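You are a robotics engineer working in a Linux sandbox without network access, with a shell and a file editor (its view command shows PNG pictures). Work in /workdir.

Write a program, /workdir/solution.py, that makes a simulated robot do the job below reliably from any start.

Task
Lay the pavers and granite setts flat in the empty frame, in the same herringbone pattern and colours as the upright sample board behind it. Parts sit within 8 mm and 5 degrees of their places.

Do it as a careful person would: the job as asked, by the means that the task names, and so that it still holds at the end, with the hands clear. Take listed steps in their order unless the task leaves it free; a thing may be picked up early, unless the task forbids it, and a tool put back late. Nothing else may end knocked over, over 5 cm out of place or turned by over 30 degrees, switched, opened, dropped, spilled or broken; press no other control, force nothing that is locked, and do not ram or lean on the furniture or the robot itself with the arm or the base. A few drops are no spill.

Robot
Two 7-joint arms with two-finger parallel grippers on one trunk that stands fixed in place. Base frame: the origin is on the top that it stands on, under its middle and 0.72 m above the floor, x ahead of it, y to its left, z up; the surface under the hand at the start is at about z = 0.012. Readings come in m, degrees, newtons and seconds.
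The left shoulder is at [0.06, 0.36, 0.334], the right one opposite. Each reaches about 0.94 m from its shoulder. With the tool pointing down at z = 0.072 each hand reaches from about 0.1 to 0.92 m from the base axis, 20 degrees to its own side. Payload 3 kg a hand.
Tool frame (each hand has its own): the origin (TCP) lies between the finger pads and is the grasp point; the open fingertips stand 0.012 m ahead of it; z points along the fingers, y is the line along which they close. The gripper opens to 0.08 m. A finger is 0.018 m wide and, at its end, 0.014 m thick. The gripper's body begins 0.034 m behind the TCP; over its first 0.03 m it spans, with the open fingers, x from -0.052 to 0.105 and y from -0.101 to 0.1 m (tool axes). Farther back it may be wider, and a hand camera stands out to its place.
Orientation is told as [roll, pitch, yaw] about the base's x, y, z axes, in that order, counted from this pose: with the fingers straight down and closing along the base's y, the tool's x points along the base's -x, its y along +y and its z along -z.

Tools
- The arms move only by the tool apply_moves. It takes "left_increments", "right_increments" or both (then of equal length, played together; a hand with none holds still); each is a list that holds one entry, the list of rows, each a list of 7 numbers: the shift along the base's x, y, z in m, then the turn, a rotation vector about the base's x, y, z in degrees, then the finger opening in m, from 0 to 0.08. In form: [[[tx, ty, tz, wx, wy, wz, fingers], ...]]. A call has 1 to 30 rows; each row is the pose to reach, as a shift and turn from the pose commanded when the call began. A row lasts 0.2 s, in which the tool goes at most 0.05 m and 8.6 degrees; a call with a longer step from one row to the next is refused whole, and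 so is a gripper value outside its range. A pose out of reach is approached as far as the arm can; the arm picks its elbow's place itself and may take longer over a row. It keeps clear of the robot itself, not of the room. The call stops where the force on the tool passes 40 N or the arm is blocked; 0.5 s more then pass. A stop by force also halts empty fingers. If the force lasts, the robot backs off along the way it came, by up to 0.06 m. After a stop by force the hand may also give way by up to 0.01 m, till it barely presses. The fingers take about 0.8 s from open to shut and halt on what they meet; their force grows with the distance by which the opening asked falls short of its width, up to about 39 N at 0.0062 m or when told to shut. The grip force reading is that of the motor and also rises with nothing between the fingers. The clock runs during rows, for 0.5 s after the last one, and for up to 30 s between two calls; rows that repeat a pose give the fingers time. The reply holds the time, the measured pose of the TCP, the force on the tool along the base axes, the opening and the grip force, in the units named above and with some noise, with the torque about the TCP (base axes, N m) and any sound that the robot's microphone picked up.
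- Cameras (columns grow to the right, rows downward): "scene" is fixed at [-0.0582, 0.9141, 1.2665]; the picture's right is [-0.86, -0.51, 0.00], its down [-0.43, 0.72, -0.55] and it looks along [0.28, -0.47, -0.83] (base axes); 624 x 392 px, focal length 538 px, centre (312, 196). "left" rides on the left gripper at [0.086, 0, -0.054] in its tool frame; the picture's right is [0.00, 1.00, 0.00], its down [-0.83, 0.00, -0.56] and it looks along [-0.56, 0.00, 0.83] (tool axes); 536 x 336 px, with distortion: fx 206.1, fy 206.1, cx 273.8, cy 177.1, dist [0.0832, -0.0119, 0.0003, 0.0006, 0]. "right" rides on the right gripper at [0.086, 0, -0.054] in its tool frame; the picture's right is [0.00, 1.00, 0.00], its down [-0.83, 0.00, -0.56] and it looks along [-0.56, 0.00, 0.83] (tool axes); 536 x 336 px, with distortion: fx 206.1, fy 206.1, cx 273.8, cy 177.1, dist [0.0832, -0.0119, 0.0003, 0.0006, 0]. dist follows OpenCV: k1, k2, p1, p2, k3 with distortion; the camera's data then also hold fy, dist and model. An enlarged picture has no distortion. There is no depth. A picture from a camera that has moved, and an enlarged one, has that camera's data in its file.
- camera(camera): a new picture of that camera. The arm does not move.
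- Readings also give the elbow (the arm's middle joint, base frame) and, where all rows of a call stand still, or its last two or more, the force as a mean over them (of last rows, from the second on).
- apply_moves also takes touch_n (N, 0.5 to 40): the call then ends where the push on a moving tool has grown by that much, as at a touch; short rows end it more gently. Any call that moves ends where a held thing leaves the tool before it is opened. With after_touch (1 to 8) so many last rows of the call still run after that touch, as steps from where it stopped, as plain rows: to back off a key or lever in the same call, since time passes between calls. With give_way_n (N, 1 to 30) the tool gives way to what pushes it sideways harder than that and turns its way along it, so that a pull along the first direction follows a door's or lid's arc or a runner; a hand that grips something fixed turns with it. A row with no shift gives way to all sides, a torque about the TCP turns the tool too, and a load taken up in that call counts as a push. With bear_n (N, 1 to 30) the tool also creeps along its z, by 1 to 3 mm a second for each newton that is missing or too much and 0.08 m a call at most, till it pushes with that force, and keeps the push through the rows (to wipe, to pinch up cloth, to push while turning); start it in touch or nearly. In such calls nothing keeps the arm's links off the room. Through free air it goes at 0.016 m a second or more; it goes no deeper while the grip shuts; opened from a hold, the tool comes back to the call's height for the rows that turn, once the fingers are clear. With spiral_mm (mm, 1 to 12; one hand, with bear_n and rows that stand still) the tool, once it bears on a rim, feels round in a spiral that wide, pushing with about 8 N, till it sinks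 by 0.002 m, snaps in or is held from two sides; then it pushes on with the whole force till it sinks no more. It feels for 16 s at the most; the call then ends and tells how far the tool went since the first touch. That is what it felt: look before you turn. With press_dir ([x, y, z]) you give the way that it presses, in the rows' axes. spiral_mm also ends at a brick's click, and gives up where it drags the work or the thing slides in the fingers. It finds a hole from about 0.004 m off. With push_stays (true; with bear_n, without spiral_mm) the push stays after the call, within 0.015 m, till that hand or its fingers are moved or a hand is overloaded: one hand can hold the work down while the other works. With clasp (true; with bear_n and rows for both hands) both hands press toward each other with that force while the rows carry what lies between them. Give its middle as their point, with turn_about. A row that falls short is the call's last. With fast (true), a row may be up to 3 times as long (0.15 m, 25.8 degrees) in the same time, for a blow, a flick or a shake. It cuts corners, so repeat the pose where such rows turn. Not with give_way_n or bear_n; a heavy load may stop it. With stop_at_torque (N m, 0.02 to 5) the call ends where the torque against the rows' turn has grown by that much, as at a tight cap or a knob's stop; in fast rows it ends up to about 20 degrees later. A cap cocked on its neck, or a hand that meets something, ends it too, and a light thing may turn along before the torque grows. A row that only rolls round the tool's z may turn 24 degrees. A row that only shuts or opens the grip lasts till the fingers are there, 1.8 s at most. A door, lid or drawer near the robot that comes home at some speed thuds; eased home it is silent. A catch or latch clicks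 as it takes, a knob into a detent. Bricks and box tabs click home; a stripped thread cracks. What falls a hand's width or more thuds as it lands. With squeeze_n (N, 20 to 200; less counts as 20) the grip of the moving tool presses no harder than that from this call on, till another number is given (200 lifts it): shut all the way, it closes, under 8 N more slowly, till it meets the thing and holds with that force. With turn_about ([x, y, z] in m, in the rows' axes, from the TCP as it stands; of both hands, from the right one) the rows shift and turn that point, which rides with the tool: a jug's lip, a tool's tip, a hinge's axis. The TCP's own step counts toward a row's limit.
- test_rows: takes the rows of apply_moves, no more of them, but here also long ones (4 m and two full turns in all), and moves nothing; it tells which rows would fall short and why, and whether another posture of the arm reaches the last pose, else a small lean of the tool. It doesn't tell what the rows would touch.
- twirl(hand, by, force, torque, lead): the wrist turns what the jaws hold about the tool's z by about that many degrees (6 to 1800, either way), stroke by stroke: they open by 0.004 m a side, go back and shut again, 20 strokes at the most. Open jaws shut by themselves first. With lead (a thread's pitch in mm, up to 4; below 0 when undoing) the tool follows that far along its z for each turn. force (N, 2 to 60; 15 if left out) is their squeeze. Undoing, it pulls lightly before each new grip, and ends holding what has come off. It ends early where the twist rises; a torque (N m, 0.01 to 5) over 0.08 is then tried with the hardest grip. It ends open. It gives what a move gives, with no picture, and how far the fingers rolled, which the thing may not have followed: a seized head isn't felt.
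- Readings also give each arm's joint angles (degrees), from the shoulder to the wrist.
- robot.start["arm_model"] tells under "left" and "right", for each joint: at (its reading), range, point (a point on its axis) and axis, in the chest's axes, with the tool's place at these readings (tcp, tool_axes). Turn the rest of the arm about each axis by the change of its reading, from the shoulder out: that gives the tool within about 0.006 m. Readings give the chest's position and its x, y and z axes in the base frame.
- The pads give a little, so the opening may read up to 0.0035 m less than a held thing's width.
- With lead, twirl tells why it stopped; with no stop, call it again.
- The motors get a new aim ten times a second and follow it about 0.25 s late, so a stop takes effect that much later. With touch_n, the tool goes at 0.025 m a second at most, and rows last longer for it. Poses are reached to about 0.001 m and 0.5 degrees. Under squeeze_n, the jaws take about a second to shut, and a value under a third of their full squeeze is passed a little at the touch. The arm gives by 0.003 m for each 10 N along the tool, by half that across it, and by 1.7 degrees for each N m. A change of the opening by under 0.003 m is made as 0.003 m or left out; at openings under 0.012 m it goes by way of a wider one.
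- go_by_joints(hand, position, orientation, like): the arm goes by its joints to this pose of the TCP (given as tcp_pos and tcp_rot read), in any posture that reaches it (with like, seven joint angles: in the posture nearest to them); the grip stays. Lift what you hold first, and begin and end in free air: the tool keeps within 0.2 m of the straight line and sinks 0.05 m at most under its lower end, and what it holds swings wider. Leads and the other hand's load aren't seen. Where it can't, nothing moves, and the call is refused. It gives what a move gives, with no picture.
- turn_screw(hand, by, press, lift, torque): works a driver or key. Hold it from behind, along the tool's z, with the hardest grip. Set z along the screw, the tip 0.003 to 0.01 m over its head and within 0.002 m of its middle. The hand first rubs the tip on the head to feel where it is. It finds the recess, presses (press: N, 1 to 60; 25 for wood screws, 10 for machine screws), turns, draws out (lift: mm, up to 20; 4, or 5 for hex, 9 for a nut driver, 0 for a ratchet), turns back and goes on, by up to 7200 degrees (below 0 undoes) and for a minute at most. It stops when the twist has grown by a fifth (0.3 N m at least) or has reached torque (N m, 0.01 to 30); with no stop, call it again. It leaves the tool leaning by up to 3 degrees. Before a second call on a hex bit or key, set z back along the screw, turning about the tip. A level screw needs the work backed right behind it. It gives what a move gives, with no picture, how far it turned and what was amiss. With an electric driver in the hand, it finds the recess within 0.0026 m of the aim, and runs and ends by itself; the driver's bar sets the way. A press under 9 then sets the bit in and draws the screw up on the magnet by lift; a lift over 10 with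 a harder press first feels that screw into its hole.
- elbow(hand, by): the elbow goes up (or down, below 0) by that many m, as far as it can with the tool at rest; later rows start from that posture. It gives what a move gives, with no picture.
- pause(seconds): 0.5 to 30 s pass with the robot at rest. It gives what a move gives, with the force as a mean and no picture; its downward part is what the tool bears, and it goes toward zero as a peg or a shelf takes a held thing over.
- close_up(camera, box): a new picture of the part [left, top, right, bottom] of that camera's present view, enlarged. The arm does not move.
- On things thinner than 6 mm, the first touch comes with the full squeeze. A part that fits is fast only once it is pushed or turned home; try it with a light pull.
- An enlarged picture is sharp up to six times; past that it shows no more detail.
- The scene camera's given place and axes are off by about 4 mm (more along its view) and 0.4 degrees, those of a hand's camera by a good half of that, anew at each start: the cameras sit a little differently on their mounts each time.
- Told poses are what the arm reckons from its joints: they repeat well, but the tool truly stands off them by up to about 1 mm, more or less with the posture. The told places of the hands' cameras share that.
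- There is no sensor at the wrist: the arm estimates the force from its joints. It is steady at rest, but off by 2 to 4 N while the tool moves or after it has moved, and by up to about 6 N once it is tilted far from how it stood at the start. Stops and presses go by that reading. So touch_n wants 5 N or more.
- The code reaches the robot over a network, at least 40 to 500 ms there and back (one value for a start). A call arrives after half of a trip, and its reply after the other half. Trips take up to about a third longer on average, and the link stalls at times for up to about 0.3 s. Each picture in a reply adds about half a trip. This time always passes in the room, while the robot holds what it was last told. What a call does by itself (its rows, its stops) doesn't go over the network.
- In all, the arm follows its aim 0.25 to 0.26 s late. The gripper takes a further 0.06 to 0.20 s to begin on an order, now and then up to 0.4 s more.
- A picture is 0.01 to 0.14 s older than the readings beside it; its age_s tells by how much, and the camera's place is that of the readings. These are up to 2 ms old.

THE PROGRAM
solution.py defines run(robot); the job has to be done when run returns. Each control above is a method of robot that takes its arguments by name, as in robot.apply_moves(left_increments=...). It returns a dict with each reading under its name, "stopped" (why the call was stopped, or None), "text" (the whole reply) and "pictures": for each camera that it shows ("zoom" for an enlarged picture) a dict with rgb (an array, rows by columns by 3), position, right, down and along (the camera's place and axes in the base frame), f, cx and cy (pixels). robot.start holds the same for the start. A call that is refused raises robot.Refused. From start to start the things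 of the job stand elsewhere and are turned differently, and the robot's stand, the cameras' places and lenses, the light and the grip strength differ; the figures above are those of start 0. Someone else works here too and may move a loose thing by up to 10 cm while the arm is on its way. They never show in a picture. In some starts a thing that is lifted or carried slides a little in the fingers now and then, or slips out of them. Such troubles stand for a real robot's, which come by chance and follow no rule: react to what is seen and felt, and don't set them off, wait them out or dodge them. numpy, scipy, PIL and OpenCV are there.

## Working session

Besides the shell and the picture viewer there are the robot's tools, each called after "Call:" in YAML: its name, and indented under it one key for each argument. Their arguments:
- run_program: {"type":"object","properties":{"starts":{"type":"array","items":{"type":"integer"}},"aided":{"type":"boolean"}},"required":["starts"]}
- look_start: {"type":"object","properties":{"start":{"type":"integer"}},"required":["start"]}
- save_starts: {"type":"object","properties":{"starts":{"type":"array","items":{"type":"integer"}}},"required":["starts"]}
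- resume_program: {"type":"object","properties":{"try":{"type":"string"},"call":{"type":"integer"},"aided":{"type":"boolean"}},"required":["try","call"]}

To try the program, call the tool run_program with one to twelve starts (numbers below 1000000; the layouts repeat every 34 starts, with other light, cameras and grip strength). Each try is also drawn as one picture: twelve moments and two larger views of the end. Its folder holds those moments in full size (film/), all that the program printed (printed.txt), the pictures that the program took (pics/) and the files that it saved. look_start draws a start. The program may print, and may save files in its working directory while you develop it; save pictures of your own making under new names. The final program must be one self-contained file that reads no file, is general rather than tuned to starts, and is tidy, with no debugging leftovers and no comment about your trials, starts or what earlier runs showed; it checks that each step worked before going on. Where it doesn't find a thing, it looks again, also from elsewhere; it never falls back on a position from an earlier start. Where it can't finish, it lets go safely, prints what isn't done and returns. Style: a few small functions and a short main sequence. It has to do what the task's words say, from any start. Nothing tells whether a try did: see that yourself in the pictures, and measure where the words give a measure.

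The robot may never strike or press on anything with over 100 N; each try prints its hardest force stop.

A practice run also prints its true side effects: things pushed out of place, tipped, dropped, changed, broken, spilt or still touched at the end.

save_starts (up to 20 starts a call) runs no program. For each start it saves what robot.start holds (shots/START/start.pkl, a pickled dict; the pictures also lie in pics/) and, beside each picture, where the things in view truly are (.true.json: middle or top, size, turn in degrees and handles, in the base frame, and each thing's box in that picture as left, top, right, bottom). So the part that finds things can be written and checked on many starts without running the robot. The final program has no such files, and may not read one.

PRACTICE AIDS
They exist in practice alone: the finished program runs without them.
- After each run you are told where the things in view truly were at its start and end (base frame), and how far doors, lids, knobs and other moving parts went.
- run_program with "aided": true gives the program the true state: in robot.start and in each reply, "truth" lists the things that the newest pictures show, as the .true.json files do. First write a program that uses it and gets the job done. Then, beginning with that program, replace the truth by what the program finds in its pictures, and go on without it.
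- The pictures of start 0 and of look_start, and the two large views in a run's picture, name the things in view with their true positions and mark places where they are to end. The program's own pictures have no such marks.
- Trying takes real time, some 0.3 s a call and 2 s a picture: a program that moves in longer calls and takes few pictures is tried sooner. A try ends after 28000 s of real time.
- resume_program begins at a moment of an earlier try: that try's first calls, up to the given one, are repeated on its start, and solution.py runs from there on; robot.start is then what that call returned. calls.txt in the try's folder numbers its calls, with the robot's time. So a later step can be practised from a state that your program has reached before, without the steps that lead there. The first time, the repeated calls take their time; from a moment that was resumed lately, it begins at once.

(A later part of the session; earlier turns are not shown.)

```bash
cd /workdir && wc -l dev/*.py && cat dev/build.py && cat dev/p1_vision.py
```

```text
   37 dev/build.py
  291 dev/p1_vision.py
   64 dev/p2_arm.py
  138 dev/p3_site.py
  314 dev/p4_steps.py
   32 dev/p5_main.py
   19 dev/t_drag.py
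   37 dev/t_rel.py
  932 total
import sys,glob,re
final='final' in sys.argv
extra=[a for a in sys.argv[1:] if a.endswith('.py')]
files=sorted(glob.glob('/workdir/dev/p[0-9]_*.py'))
if extra: files=[f for f in files if not f.endswith('_main.py')]+extra
src=''.join(open(f).read() for f in files)
DBG='''
np.set_printoptions(precision=4, suppress=True, linewidth=200)
TRUTH, SHOTS, MM, _LOG = [], [], np.array([1e3, 1e3, 1e3, 1, 1, 1]), []
SITE, HELDP = [], []
def dump(arm, reply):
    import pickle, sys
    s = SITE[0] if SITE else None
    fr = sys._getframe(2)
    d = dict(hand=arm.name, pose=arm.pose, width=arm.width, mount=arm.mount.copy(), truth=list(TRUTH), by=fr.f_code.co_name, bias=arm.bias, frame=s.frame.pose if s else None,
             parts=[(p.kind, p.size, p.pose) for p in s.parts] if s else [], board=[(p.kind, p.size, p.pose) for p in s.board] if s else [],
             in_hand=fr.f_locals.get("part_in_hand"), kind=getattr(fr.f_locals.get("part"), "kind", None))
    SHOTS.append(d)
    with open("dump.pkl", "ab") as f: pickle.dump(d, f)
def log(*a):
    if not _LOG: _LOG.append(open("log.txt", "w"))
    print(*[np.array2string(x, precision=4 if abs(x).max(initial=0) < 1e9 else 1, separator=" ", formatter={"float_kind": lambda v: f"{round(v, 4):.4g}"}) if isinstance(x, np.ndarray) else x for x in a], file=_LOG[0], flush=True)
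'''
if final:
    src=''.join(l for l in src.splitlines(True) if not l.rstrip().endswith('#D'))
else:
    src=src.replace('\nLONG, WIDE',DBG+'\nLONG, WIDE',1)
    src+='''

_run = run
def run(robot):
    try: _run(robot)
    except Exception:
        import traceback; log("CRASH", traceback.format_exc()); print(traceback.format_exc()[-600:])
'''
open('/workdir/solution.py','w').write(src)
print(len(src.splitlines()),'lines')
"""Lays pavers and setts in the frame, in the pattern of the sample board.

A pose is [x, y, z, roll, pitch, yaw] in metres and degrees. In a hand's own axes,
x points away from its camera, y along the line of the jaws and z up the fingers.
"""
import itertools
from collections import Counter, namedtuple

import cv2
import numpy as np
from scipy.ndimage import gaussian_filter1d
from scipy.optimize import least_squares, linear_sum_assignment, minimize
from scipy.spatial.transform import Rotation

LONG, WIDE, THICK = 0.102, 0.05, 0.03
SIZES = {"red": (LONG, WIDE, THICK), "beige": (LONG, WIDE, THICK), "grey": (WIDE, WIDE, THICK)}
GRID, CELL = (4, 7), 0.052
OPENING = np.multiply(GRID, CELL)
RIM, RIM_TOP, BED = 0.014, 0.026, 0.012
TIP, DEPTH = 0.0125, 0.017
FLAT, ANYHOW = np.array([0.004, 0.004, 0, 0, 0, 4]), np.array([0.03, 0.03, 0.012, 15, 15, 60])
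BOARD = np.array([0.256, 0, 0.137, 0, -55, 0])
SNUG, SNUG_SHIFT, RIM_GAP = (0.9846, 0.9885), (0.0008, 0.0005), 0.0024


# ---------------------------------------------------------------- geometry

def turn(pose):
    return Rotation.from_euler("xyz", pose[3:], degrees=True)


def at(x=0.0, y=0.0, z=0.0, roll=0.0, pitch=0.0, yaw=0.0):
    return np.array([x, y, z, roll, pitch, yaw], float)


def placed(pose, points):
    return pose[:3] + points @ turn(pose).as_matrix().T


def local(pose, points):
    return (points - pose[:3]) @ turn(pose).as_matrix()


def compose(base, pose):
    return np.r_[placed(base, pose[:3]), (turn(base) * turn(pose)).as_euler("xyz", degrees=True)]


def relative(base, pose):
    return np.r_[local(base, pose[:3]), (turn(base).inv() * turn(pose)).as_euler("xyz", degrees=True)]


def lattice(*ticks):
    return np.array(list(itertools.product(*ticks)), float)


class Box:
    def __init__(self, kind, size, pose):
        self.kind, self.size, self.pose = kind, np.array(size, float), np.array(pose, float)
        self.tries = 0

    def points(self, count=(5, 3, 2), share=1.0):
        return placed(self.pose, lattice(*(np.linspace(-0.5, 0.5, n) for n in count)) * self.size * share)

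    def moved(self, pose):
        return Box(self.kind, self.size, pose)

    def flat(self):
        return not self.pose[3:5].any()

    def distance(self, points):
        out = abs(local(self.pose, points)) - self.size / 2
        return np.linalg.norm(np.maximum(out, 0), axis=-1) + np.minimum(out.max(-1), 0)

    def hides(self, eye, points):
        eye, half = local(self.pose, eye), self.size / 2 - 0.001
        cuts = np.sort(np.array([-half - eye, half - eye])[:, None] / (local(self.pose, points) - eye + 1e-12), 0)
        enter, leave = cuts[0].max(-1), cuts[1].min(-1)
        return (enter < leave) & (enter < 1) & (leave > 0)


class Frame:
    """The frame, with its pose on the table under the middle of the bed."""

    def __init__(self, pose):
        self.pose = pose

    def rims(self):
        x, y = (OPENING + RIM) / 2
        return [Box("rim", size, compose(self.pose, at(side * dx, side * dy, RIM_TOP / 2))) for side in (-1, 1)
                for dx, dy, size in ((x, 0, (RIM, 2 * y + RIM, RIM_TOP)), (0, y, (2 * x + RIM, RIM, RIM_TOP)))]

    def edges(self, only_bed=False):
        """The edges of the rim's walls in short pieces: rows of start, end and the wall's normal."""
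        up, rows = np.array([0, 0, 1.0]), []
        for out in np.array([[1, 0, 0], [0, 1, 0], [-1, 0, 0], [0, -1, 0]]):
            for grown, height, normal, side in ((0, BED + 0.0015, -out, -up), (0, RIM_TOP, -out, up),
                                                (2 * RIM, RIM_TOP, out, up)):
                size = np.r_[OPENING + grown, 0]
                along = np.cross(normal, side) * size
                ends = out * size / 2 + up * height + np.outer(np.linspace(-0.48, 0.48, round(abs(along).max() / 0.025)), along)
                rows += [[*a, *b, *normal] for a, b in zip(ends, ends[1:])]
        return np.array([row for row in rows if row[2] < RIM_TOP or not only_bed])


def fingers(hand, width, margin=0.0):
    """The boxes of the two finger ends and of the wider parts above them."""
    return [Box("finger", np.add(size, 2 * margin), compose(hand, at(0, side * (width / 2 + out), z)))
            for side in (-1, 1) for size, out, z in (((0.018, 0.014, 0.02), 0.007, -0.002),
                                                     ((0.022, 0.03, 0.04), 0.019, 0.028))]


# ---------------------------------------------------------------- seeing

class View:
    """A hand camera's picture as lightness, warmth and greenness relative to the wooden table."""

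    def __init__(self, picture, mount, bias, own):
        self.mount, self.own = mount, own
        self.axes = np.array([picture[k] for k in ("right", "down", "along")], float)
        self.place = picture["position"] - bias
        self.lens = np.array([[picture["f"], 0, picture["cx"] - 0.5], [0, picture["f"], picture["cy"] - 0.5], [0, 0, 1]])
        r, g, b = np.log(picture["rgb"].astype(np.float32) + 8).transpose(2, 0, 1)
        image = np.dstack([(r + g + b) / 3, r - b, 2 * g - r - b])
        wood = (image[..., 1] > 0.2) & (image[..., 1] < 0.7) & (abs(image[..., 2]) < 0.2)
        self.image = image - np.median(image[wood], axis=0)

    def eye(self):
        return self.place + self.mount[:3] @ self.axes

    def matrix(self):
        fix = Rotation.from_rotvec(self.mount[3:]).as_matrix()
        return self.lens @ fix @ np.c_[self.axes, -self.axes @ self.eye()]

    def project(self, points):
        matrix = self.matrix()
        rays = points @ matrix[:, :3].T + matrix[:, 3]
        return rays[..., :2] / np.maximum(rays[..., 2:], 1e-3)

    def sample(self, pixels):
        table = pixels.reshape(-1, pixels.shape[-2], 2).astype(np.float32)
        colours = cv2.remap(self.image, table, None, cv2.INTER_LINEAR, borderMode=cv2.BORDER_REPLICATE)
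        return colours.reshape(*pixels.shape[:-1], 3)

    def sees(self, points, blockers):
        pixels = self.project(points)
        clear = ((pixels > 4) & (pixels < np.subtract(self.image.shape[1::-1], 5))).all(-1)
        for box in [*self.own, *blockers]:
            clear &= ~box.hides(self.eye(), points)
        return clear


def looks_like(kind, colours):
    light, warm, green = np.moveaxis(colours, -1, 0)
    if kind == "red":
        return (green < -0.3) & (warm > 0.15)
    if kind == "grey":
        return (warm < -0.25) & (green < -0.04) & (abs(light + 0.1) < 0.5)
    if kind == "beige":
        return (light > -0.15) & (abs(warm + 0.07) < 0.17) & (abs(green - 0.07) < 0.09)
    return abs(warm) < 0.3


def rectangles(view, centre, reach, sizes, step=0.002):
    """Level rectangles of the given colours and sizes at the height of centre: (score, kind, pose), best first."""
    n, rim = int(reach / step) + 30, 30
    mean, slope = np.full(11, 1 / 11, np.float32), np.float32([-0.5, -0.5, 0, 0.5, 0.5])
    found = []
    for yaw in range(-45, 45, 5):
        axes = turn(at(yaw=yaw)).as_matrix()
        grid = np.c_[axes[:, :2] * step, centre - axes @ [n * step, n * step, 0]]
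        plan = cv2.warpPerspective(view.image, view.matrix() @ np.r_[grid, [[0, 0, 1]]], (2 * n + 1,) * 2,
                                   flags=cv2.WARP_INVERSE_MAP | cv2.INTER_LINEAR, borderMode=cv2.BORDER_REPLICATE)
        steps = [np.sqrt(cv2.sepFilter2D(plan, -1, *k) ** 2 @ np.float32([1, 1, 2])) for k in ((slope, mean), (mean, slope))]
        edges = [np.log((s + 0.005) / (s + 0.15)) for s in steps]
        for kind, size in sizes.items():
            tint = looks_like(kind, cv2.blur(plan, (3, 3))).astype(np.float32)
            for a, b in {(size[0], size[1]), (size[1], size[0])}:
                outline = [np.roll(edges[axis], (-round(side * across / step), -round(t * along / step)), (1 - axis, axis))
                           for axis, (across, along) in enumerate(((a, b), (b, a))) for side in (-0.5, 0.5)
                           for t in (np.arange(round(along / 0.025)) + 0.5) / round(along / 0.025) - 0.5]
                cover = cv2.blur(tint, (int(a / step - 3) | 1, int(b / step - 3) | 1))
                score = np.exp(np.mean(outline, 0)) * cover ** 2
                peaks = (score == cv2.dilate(score, np.ones((9, 9)))) & (score > 0.35)
                found += [(score[row, col], kind, at(*grid @ [col, row, 1], yaw=yaw + 90 * (a != size[0])))
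                          for row, col in np.argwhere(peaks[rim:-rim, rim:-rim]) + rim]
    best = []
    for candidate in sorted(found, key=lambda f: -f[0]):
        if all(np.linalg.norm((candidate[2] - other[2])[:3]) > 0.03 for other in best):
            best.append(candidate)
    return best


def trace(view, pose, edges, blockers, reach):
    """Seeks the visible edges in the picture. Gives their middles, normals and lines (nan if not found)."""
    a, b = placed(pose, edges[:, :3]), placed(pose, edges[:, 3:6])
    span = np.linalg.norm(view.eye() - a, axis=1)
    facing = (turn(pose).apply(edges[:, 6:9]) * (view.eye() - a)).sum(1) / span
    keep = (facing > 0.25) & view.sees(a, blockers) & view.sees(b, blockers)
    if not keep.any():
        return np.zeros((0, 3)), np.zeros((0, 2)), np.zeros(0)
    edges, a, b = edges[keep], view.project(a[keep]), view.project(b[keep])
    normal = (b - a) @ [[0, -1], [1, 0]] / np.linalg.norm(b - a, axis=1, keepdims=True)
    radius = np.clip(reach * view.lens[0, 0] / span[keep, None], 1.5, 12)
    offsets = np.arange(-16, 16.1, 0.5)
    strip = np.linspace(a, b, 16, axis=1)[:, :, None] + normal[:, None, None] * offsets[:, None]
    slope = gaussian_filter1d(view.sample(strip).mean(1), 1.6, axis=1, order=1)
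    power = np.where(slope[..., 0] > 0, 0, np.sqrt(slope ** 2 @ [4, 4, 8]))
    low, mid, high = power[:, :-2], power[:, 1:-1], power[:, 2:]
    shift = offsets[1:-1] + 0.25 * (high - low) / (2 * mid - high - low + 1e-9)
    rank = np.where((mid > low) & (mid >= high) & (abs(shift) < 1.5 * radius), mid * np.exp(-(shift / radius) ** 2), 0)
    shift = np.where(rank.max(1) > 0.015, shift[np.arange(len(rank)), rank.argmax(1)], np.nan)
    middles = (edges[:, :3] + edges[:, 3:6]) / 2
    return middles, normal, (view.project(placed(pose, middles)) * normal).sum(1) + shift


def fit(thing, views, spread, blockers=(), reaches=(0.005, 0.003, 0.002), edges=None, mount_spread=(0,) * 6):
    """Fits a thing's pose, and the camera's mount if asked, to the pictures. Gives the share of edges that agree."""
    spread = np.r_[spread, mount_spread]
    start, mount, free = thing.pose, views[0].mount.copy(), spread > 0
    edges = thing.edges() if edges is None else edges

    def misses(change):
        full = np.zeros(12)
        full[free] = change * spread[free]
        thing.pose = compose(start, full[:6])
        views[0].mount[:] = mount + full[6:]
        return np.concatenate([(view.project(placed(thing.pose, middles)) * normal).sum(1) - line
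                               for view, (middles, normal, line) in zip(views, traces)])

    change = np.zeros(free.sum())
    for reach in reaches:
        traces = [trace(view, thing.pose, edges, blockers, reach) for view in views]
        soft = 200 * reach
        change = least_squares(lambda c: np.r_[np.arcsinh(np.nan_to_num(misses(c)) / soft) * soft / 0.4, c],
                               change, loss="soft_l1", xtol=1e-3, ftol=1e-3).x
        agree = abs(misses(change)) < 1
    return agree.sum() / max(len(agree), 6)


def border(size, offsets):
    """Points by the outline of a box's top, by half side, place along it and offset outward."""
    along = np.linspace(-0.44, 0.44, 10).reshape(2, 5, 1, 1)
    return np.concatenate([(out + [0, 0, 1]) * size / 2 + along * np.cross(out, [0, 0, 1]) * size + np.outer(offsets, out)
                           for out in np.array([[1, 0, 0], [0, 1, 0], [-1, 0, 0], [0, -1, 0]])])


def likeness(view, part, poses, blur, weights):
    """How well the picture shows the outline and the colour of the part's top at each pose, as a logarithm."""
    points = border(part.size, [-0.009, -0.0015 - blur, 0.0005 + blur])
    turns = Rotation.from_euler("xyz", poses[:, 3:], degrees=True).as_matrix()
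    colours = view.sample(view.project(points.reshape(-1, 3) @ turns.transpose(0, 2, 1) + poses[:, None, :3]))
    core, inside, outside = np.moveaxis(colours.reshape(len(poses), *points.shape).mean(2), 2, 0)
    step = np.sqrt((outside - inside) ** 2 @ [1, 1, 2])
    return np.log((step + 0.005) / (step + 0.15) * (0.15 + 0.85 * looks_like(part.kind, core))) @ weights


def seek(part, views, spread, blockers=(), count=500):
    """Moves the part to where it best matches the pictures, by ever finer trials. Gives that match, 0 to 1."""
    middles = placed(part.pose, border(part.size, [0])[:, 2, 0])
    weights = np.array([view.sees(middles, blockers) for view in views]) + 0.02
    poses, rng = part.pose[None], np.random.default_rng(0)
    for scale in np.geomspace(1, 0.0003 / spread[0], 8):
        poses = np.r_[poses, rng.choice(poses, count) + rng.normal(size=(count, 6)) * spread * scale]
        blur = min(0.3 * spread[0] * scale, 0.004)
        scores = sum(likeness(view, part, poses, blur, w) for view, w in zip(views, weights / weights.sum()))
        poses = poses[np.argsort(-scores)[:count // 25]]
    part.pose = poses[:5].mean(0)
    return np.exp(scores.max())


def grain(view, size, pose):
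    """The fine mottling that the picture shows on the top of a part at this pose."""
    x, y = np.meshgrid(*[np.arange(0.004, side - 0.004, 0.001) - side / 2 for side in size[:2]])
    light = view.sample(view.project(placed(pose, np.dstack([x, y, 0 * x + size[2] / 2]))))[..., 0]
    fine = cv2.GaussianBlur(light, (0, 0), 0.8) - cv2.GaussianBlur(light, (0, 0), 3)
    fine = np.tanh(fine / (2 * np.median(abs(fine)) + 1e-6))
    return fine / (np.linalg.norm(fine) + 1e-6)


def follow(view, size, pose, known_grain):
    """Finds where a part with this grain has slid to between the jaws. Gives its pose and how well it matches."""
    def slid(step):
        return compose(pose, at(step[0] / 1000, 0, step[1] / 1000, pitch=step[2]))

    def mismatch(step):
        return -(grain(view, size, slid(step)) * known_grain).sum() + 0.004 * np.linalg.norm(step)

    rough = min(lattice(np.arange(-7.5, 8, 1.5), np.arange(-15, 2, 1.5), np.arange(-20, 21, 2.5)), key=mismatch)
    best = minimize(mismatch, rough, method="Nelder-Mead",
                    options={"initial_simplex": rough + np.eye(4, 3), "xatol": 0.05, "fatol": 0.001})
    return slid(best.x), -best.fun
```

```bash
cd /workdir && cat dev/p2_arm.py dev/p3_site.py
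```

```text
# ---------------------------------------------------------------- moving

class Arm:
    def __init__(self, robot, name):
        self.robot, self.name, self.side = robot, name, 1 if name == "left" else -1
        self.mount, self.bias = np.zeros(6), np.zeros(3)
        self.home = at(0.36, 0.6 * self.side, 0.35)
        self.read(robot.start)
        self.aim, self.opening = self.pose, 0.08

    def unwound(self, pose):
        """The pose with its yaw in the range that this wrist can turn through."""
        middle = -60 * self.side
        return np.r_[pose[:5], (pose[5] - middle + 180) % 360 - 180 + middle]

    def read(self, reply):
        self.pose = self.unwound(np.r_[reply[self.name + "_tcp_pos"] - self.bias, reply[self.name + "_tcp_rot"]])
        self.width = reply[self.name + "_width"]

    def path(self, poses, stride, swing):
        poses, path = [self.aim, *map(self.unwound, poses)], []
        for a, b in zip(poses, poses[1:]):
            count = max(np.linalg.norm((b - a)[:3]) / stride, np.linalg.norm((b - a)[3:]) / swing)
            path += list(np.linspace(a, b, int(count) + 2)[1:])
        return path

    def rows(self, path):
        rows = [np.r_[(pose - self.aim)[:3], (turn(pose) * turn(self.aim).inv()).as_rotvec(degrees=True), self.opening]
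                for pose in path]
        return {self.name + "_increments": [np.array(rows).tolist()]}

    def reaches(self, *poses):
        return "fall short" not in self.robot.test_rows(**self.rows(self.path(poses, 2, 80)))["text"]

    def move(self, *poses, opening=None, stride=0.04, **options):
        """Goes through the poses and tells whether the hand arrived."""
        self.opening = self.opening if opening is None else min(opening, 0.08)
        path = self.path(poses, stride, 7.5)
        for first in range(0, len(path), 22):
            leg = path[first:first + 22]
            reply = self.robot.apply_moves(**self.rows(leg + leg[-1:]), **options)
            self.read(reply)
            log(" ", self.name, "to", leg[-1], round(self.opening, 4), "err", (self.pose - leg[-1]) * MM, "w", self.width, reply[self.name + "_contact_force"], (reply["stopped"] or "")[:90].replace("stopped in row", "STOP"), reply["clock"])  #D
            miss = (abs(self.pose - leg[-1]) / (0.0015, 0.0015, 0.0015, 1, 1, 1)).max()
            self.aim = self.pose if reply["stopped"] or miss > 1 else 0.8 * leg[-1] + 0.2 * self.pose
            if reply["stopped"] or miss > 7:
                return False
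        return True

    def rest(self):
        """Takes up the home pose with the elbow in its usual place."""
        self.read(self.robot.go_by_joints(hand=self.name, position=self.home[:3].tolist(), orientation=[0, 0, 0],
                                          like=[-35, -35, 0, 145, 0, 70, 0]))
        self.aim = self.pose

    def holds(self, part):
        return self.opening == 0 and abs(self.width - part.size[1]) < 0.004

    def look(self):
        reply = self.robot.close_up(camera=self.name, box=[0, 0, 536, 336])
        TRUTH[:] = reply.get("truth") or []; dump(self, reply); log("  picture", len(SHOTS) - 1)  #D
        return View(reply["pictures"]["zoom"], self.mount, self.bias, fingers(self.pose, self.width, 0.004))


# ---------------------------------------------------------------- what is known of the table

def read_board(view, frame):
    """Finds the sample behind the frame. Gives its pose and the places in the frame, or None."""
    cells = lattice(np.arange(GRID[0]) - (GRID[0] - 1) / 2, np.arange(GRID[1]) - (GRID[1] - 1) / 2, [0]) * CELL
    patch = lattice(*[np.linspace(-0.0235, 0.0235, 7)] * 2, [0])

    def shares(pose):
        colours = view.sample(view.project(placed(pose, cells[:, None] + patch)))
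        return np.array([looks_like(kind, colours).mean(1) for kind in SIZES])

    def joint(a, b):
        """How dark a line runs between two cells."""
        across = (b - a) / CELL
        strip = (a + b) / 2 + lattice(np.linspace(-0.01, 0.01, 21), np.linspace(-0.015, 0.015, 9)) @ [across, across[[1, 0, 2]]]
        light = view.sample(view.project(placed(board, strip)))[:, 0].reshape(21, 9).mean(1)
        return np.median(light) - light.min()

    near = np.arange(-0.04, 0.041, 0.004)
    board = max((compose(frame.pose, BOARD + at(*shift)) for shift in lattice(near, 2 * near)),
                key=lambda pose: shares(pose).max(0).sum())
    log("board", relative(frame.pose, board), np.sort(shares(board).max(0))[:6], np.sort(np.sort(shares(board), 0)[1])[-3:])  #D
    if shares(board).max(0).min() < 0.4:
        return None
    kinds = np.array(list(SIZES))[shares(board).argmax(0)]
    places = [Box("grey", SIZES["grey"], at(*cell[:2], BED + THICK / 2)) for cell in cells[kinds == "grey"]]
    for kind in ("red", "beige"):
        odd = np.round((cells - cells[0]).sum(1) / CELL) % 2 == 1
        first, second = cells[(kinds == kind) & odd], cells[(kinds == kind) & ~odd]
        cost = np.array([[joint(a, b) if np.linalg.norm(a - b) < 1.1 * CELL else 100 for b in second] for a in first])
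        if len(first) != len(second) or cost[linear_sum_assignment(cost)].sum() >= 100:
            return None
        for a, b in zip(first, second[linear_sum_assignment(cost)[1]]):
            places.append(Box(kind, SIZES[kind], at(*(a + b)[:2] / 2, BED + THICK / 2, yaw=90 * np.isclose(a[0], b[0]))))
    log("".join(k[0] for k in kinds[::-1]))  #D
    return board, places


def offset(part, pose):
    """The part's pose in the axes of another pose, with its yaw taken the nearest way round."""
    off, period = relative(pose, part.pose), 90 if part.size[0] == part.size[1] else 180
    off[5] = (off[5] + period / 2) % period - period / 2
    return off


def clearance(points, boxes):
    return min([box.distance(points).min() for box in boxes], default=1.0)


class Site:
    def __init__(self, frame, board, places):
        self.frame, self.places, self.parts = frame, places, []
        SITE[:] = [self]  #D
        face = compose(board, at(0.037, 0, -0.025))
        self.board = [Box("board", (0.29, 0.396, 0.05), face),
                      Box("board", (0.2, 0.4, 0.05), compose(frame.pose, at(*relative(frame.pose, board)[:2] + [0.025, 0], 0.025)))]

    def obstacles(self, without=None):
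        return self.board + self.frame.rims() + [part for part in self.parts if part is not without]

    def near(self, part):
        """What a hand at this part could run into."""
        table = Box("table", (3, 3, 0.1), at(z=-0.05))
        return [table] + [box for box in self.obstacles(part) if box.distance(part.pose[:3]) < 0.16]

    def goal(self, place):
        """Where a part is put: a little toward the far left corner, to leave room for the last ones."""
        limit = (OPENING - np.ptp(place.points(), axis=0)[:2]) / 2 - RIM_GAP
        snug = np.clip(place.pose[:2] * SNUG + SNUG_SHIFT, -limit, limit)
        return compose(self.frame.pose, np.r_[snug, place.pose[2:]])

    def filler(self, place):
        """The part that sits in this place, if any."""
        pose = compose(self.frame.pose, place.pose)
        for part in self.parts:
            off = offset(part, pose)
            if part.kind == place.kind and np.linalg.norm(off[:3]) < 0.006 and abs(off[3:]).max() < 3.5:
                return part
        return None

    def empty(self):
        return [place for place in self.places if not self.filler(place)]

    def loose(self):
        laid = [self.filler(place) for place in self.places]
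        return [part for part in self.parts if part not in laid]

    def missing(self):
        """The kinds of which fewer parts are known than the pattern needs."""
        return list(Counter(place.kind for place in self.places) - Counter(part.kind for part in self.parts))

    def due(self):
        """The empty places that have no other empty one on their far or left side."""
        def follows(place, other):
            touching = np.ptp(place.points(), axis=0)[:2] / 2 + np.ptp(other.points(), axis=0)[:2] / 2
            return (abs((other.pose - place.pose)[:2] - 0.006 * np.eye(2)) < touching).all(1).any()

        empty = self.empty()
        return [place for place in empty if not any(follows(place, other) for other in empty if other is not place)]

    def framed(self, point):
        return (abs(local(self.frame.pose, point)[:2]) < OPENING / 2).all()

    def observe(self, view, centre, reach):
        """Checks the known parts around centre against the picture and adds the ones that are new."""
        def in_sight(part):
            others = [box for box in self.obstacles() if box.distance(part.pose[:3]) > -0.005]
            seen = view.sees(part.points()[1::2], others).mean() > 0.75
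            return seen and abs(part.pose[:2] - centre[:2]).max() < reach

        known = [part for part in self.parts if in_sight(part)]
        fresh = [Box(kind, SIZES[kind], pose - at(z=THICK / 2)) for level in (0, BED)
                 for _, kind, pose in rectangles(view, np.r_[centre[:2], level + THICK], reach, SIZES)
                 if self.framed(pose[:3]) == (level == BED)]
        self.parts = [part for part in self.parts if part not in known]
        scores = {part: seek(part, [view], FLAT, self.obstacles()) + 0.06 * (part in known)
                  for part in known + list(filter(in_sight, fresh))}
        for part in sorted(scores, key=scores.get, reverse=True):
            if scores[part] > 0.52 and clearance(part.points(share=0.7), self.obstacles()) > 0:
                self.parts.append(part)
                log("  kept" if part in known else "  new", part.kind, part.pose, round(scores[part], 2), true_error(part))  #D
            elif part in known: log("  lost", part.kind, part.pose, round(scores[part], 2), true_error(part))  #D

    def search(self, views, centre):
        """Looks around centre for missing parts that lean on something or lie on top of it."""
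        for kind in self.missing():
            part = Box(kind, SIZES[kind], at(*centre[:2], 0.04))
            score = seek(part, views, ANYHOW, self.obstacles(), 10000)
            log("  SEARCH", kind, part.pose, round(score, 2), true_error(part))  #D
            if score > 0.52:
                self.parts.append(part)


def true_error(part):  #D
    best = [(np.r_[(part.pose[:3] - t["centre"]) * 1e3, offset(part, at(yaw=t["yaw"]))[5]], t["tilt"]) for t in TRUTH if "tilt" in t and np.linalg.norm(np.array(t["centre"]) - part.pose[:3]) < 0.03]  #D
    return f"TRUE {np.round(best[0][0], 1)} t{best[0][1]}" if best else ""  #D
```

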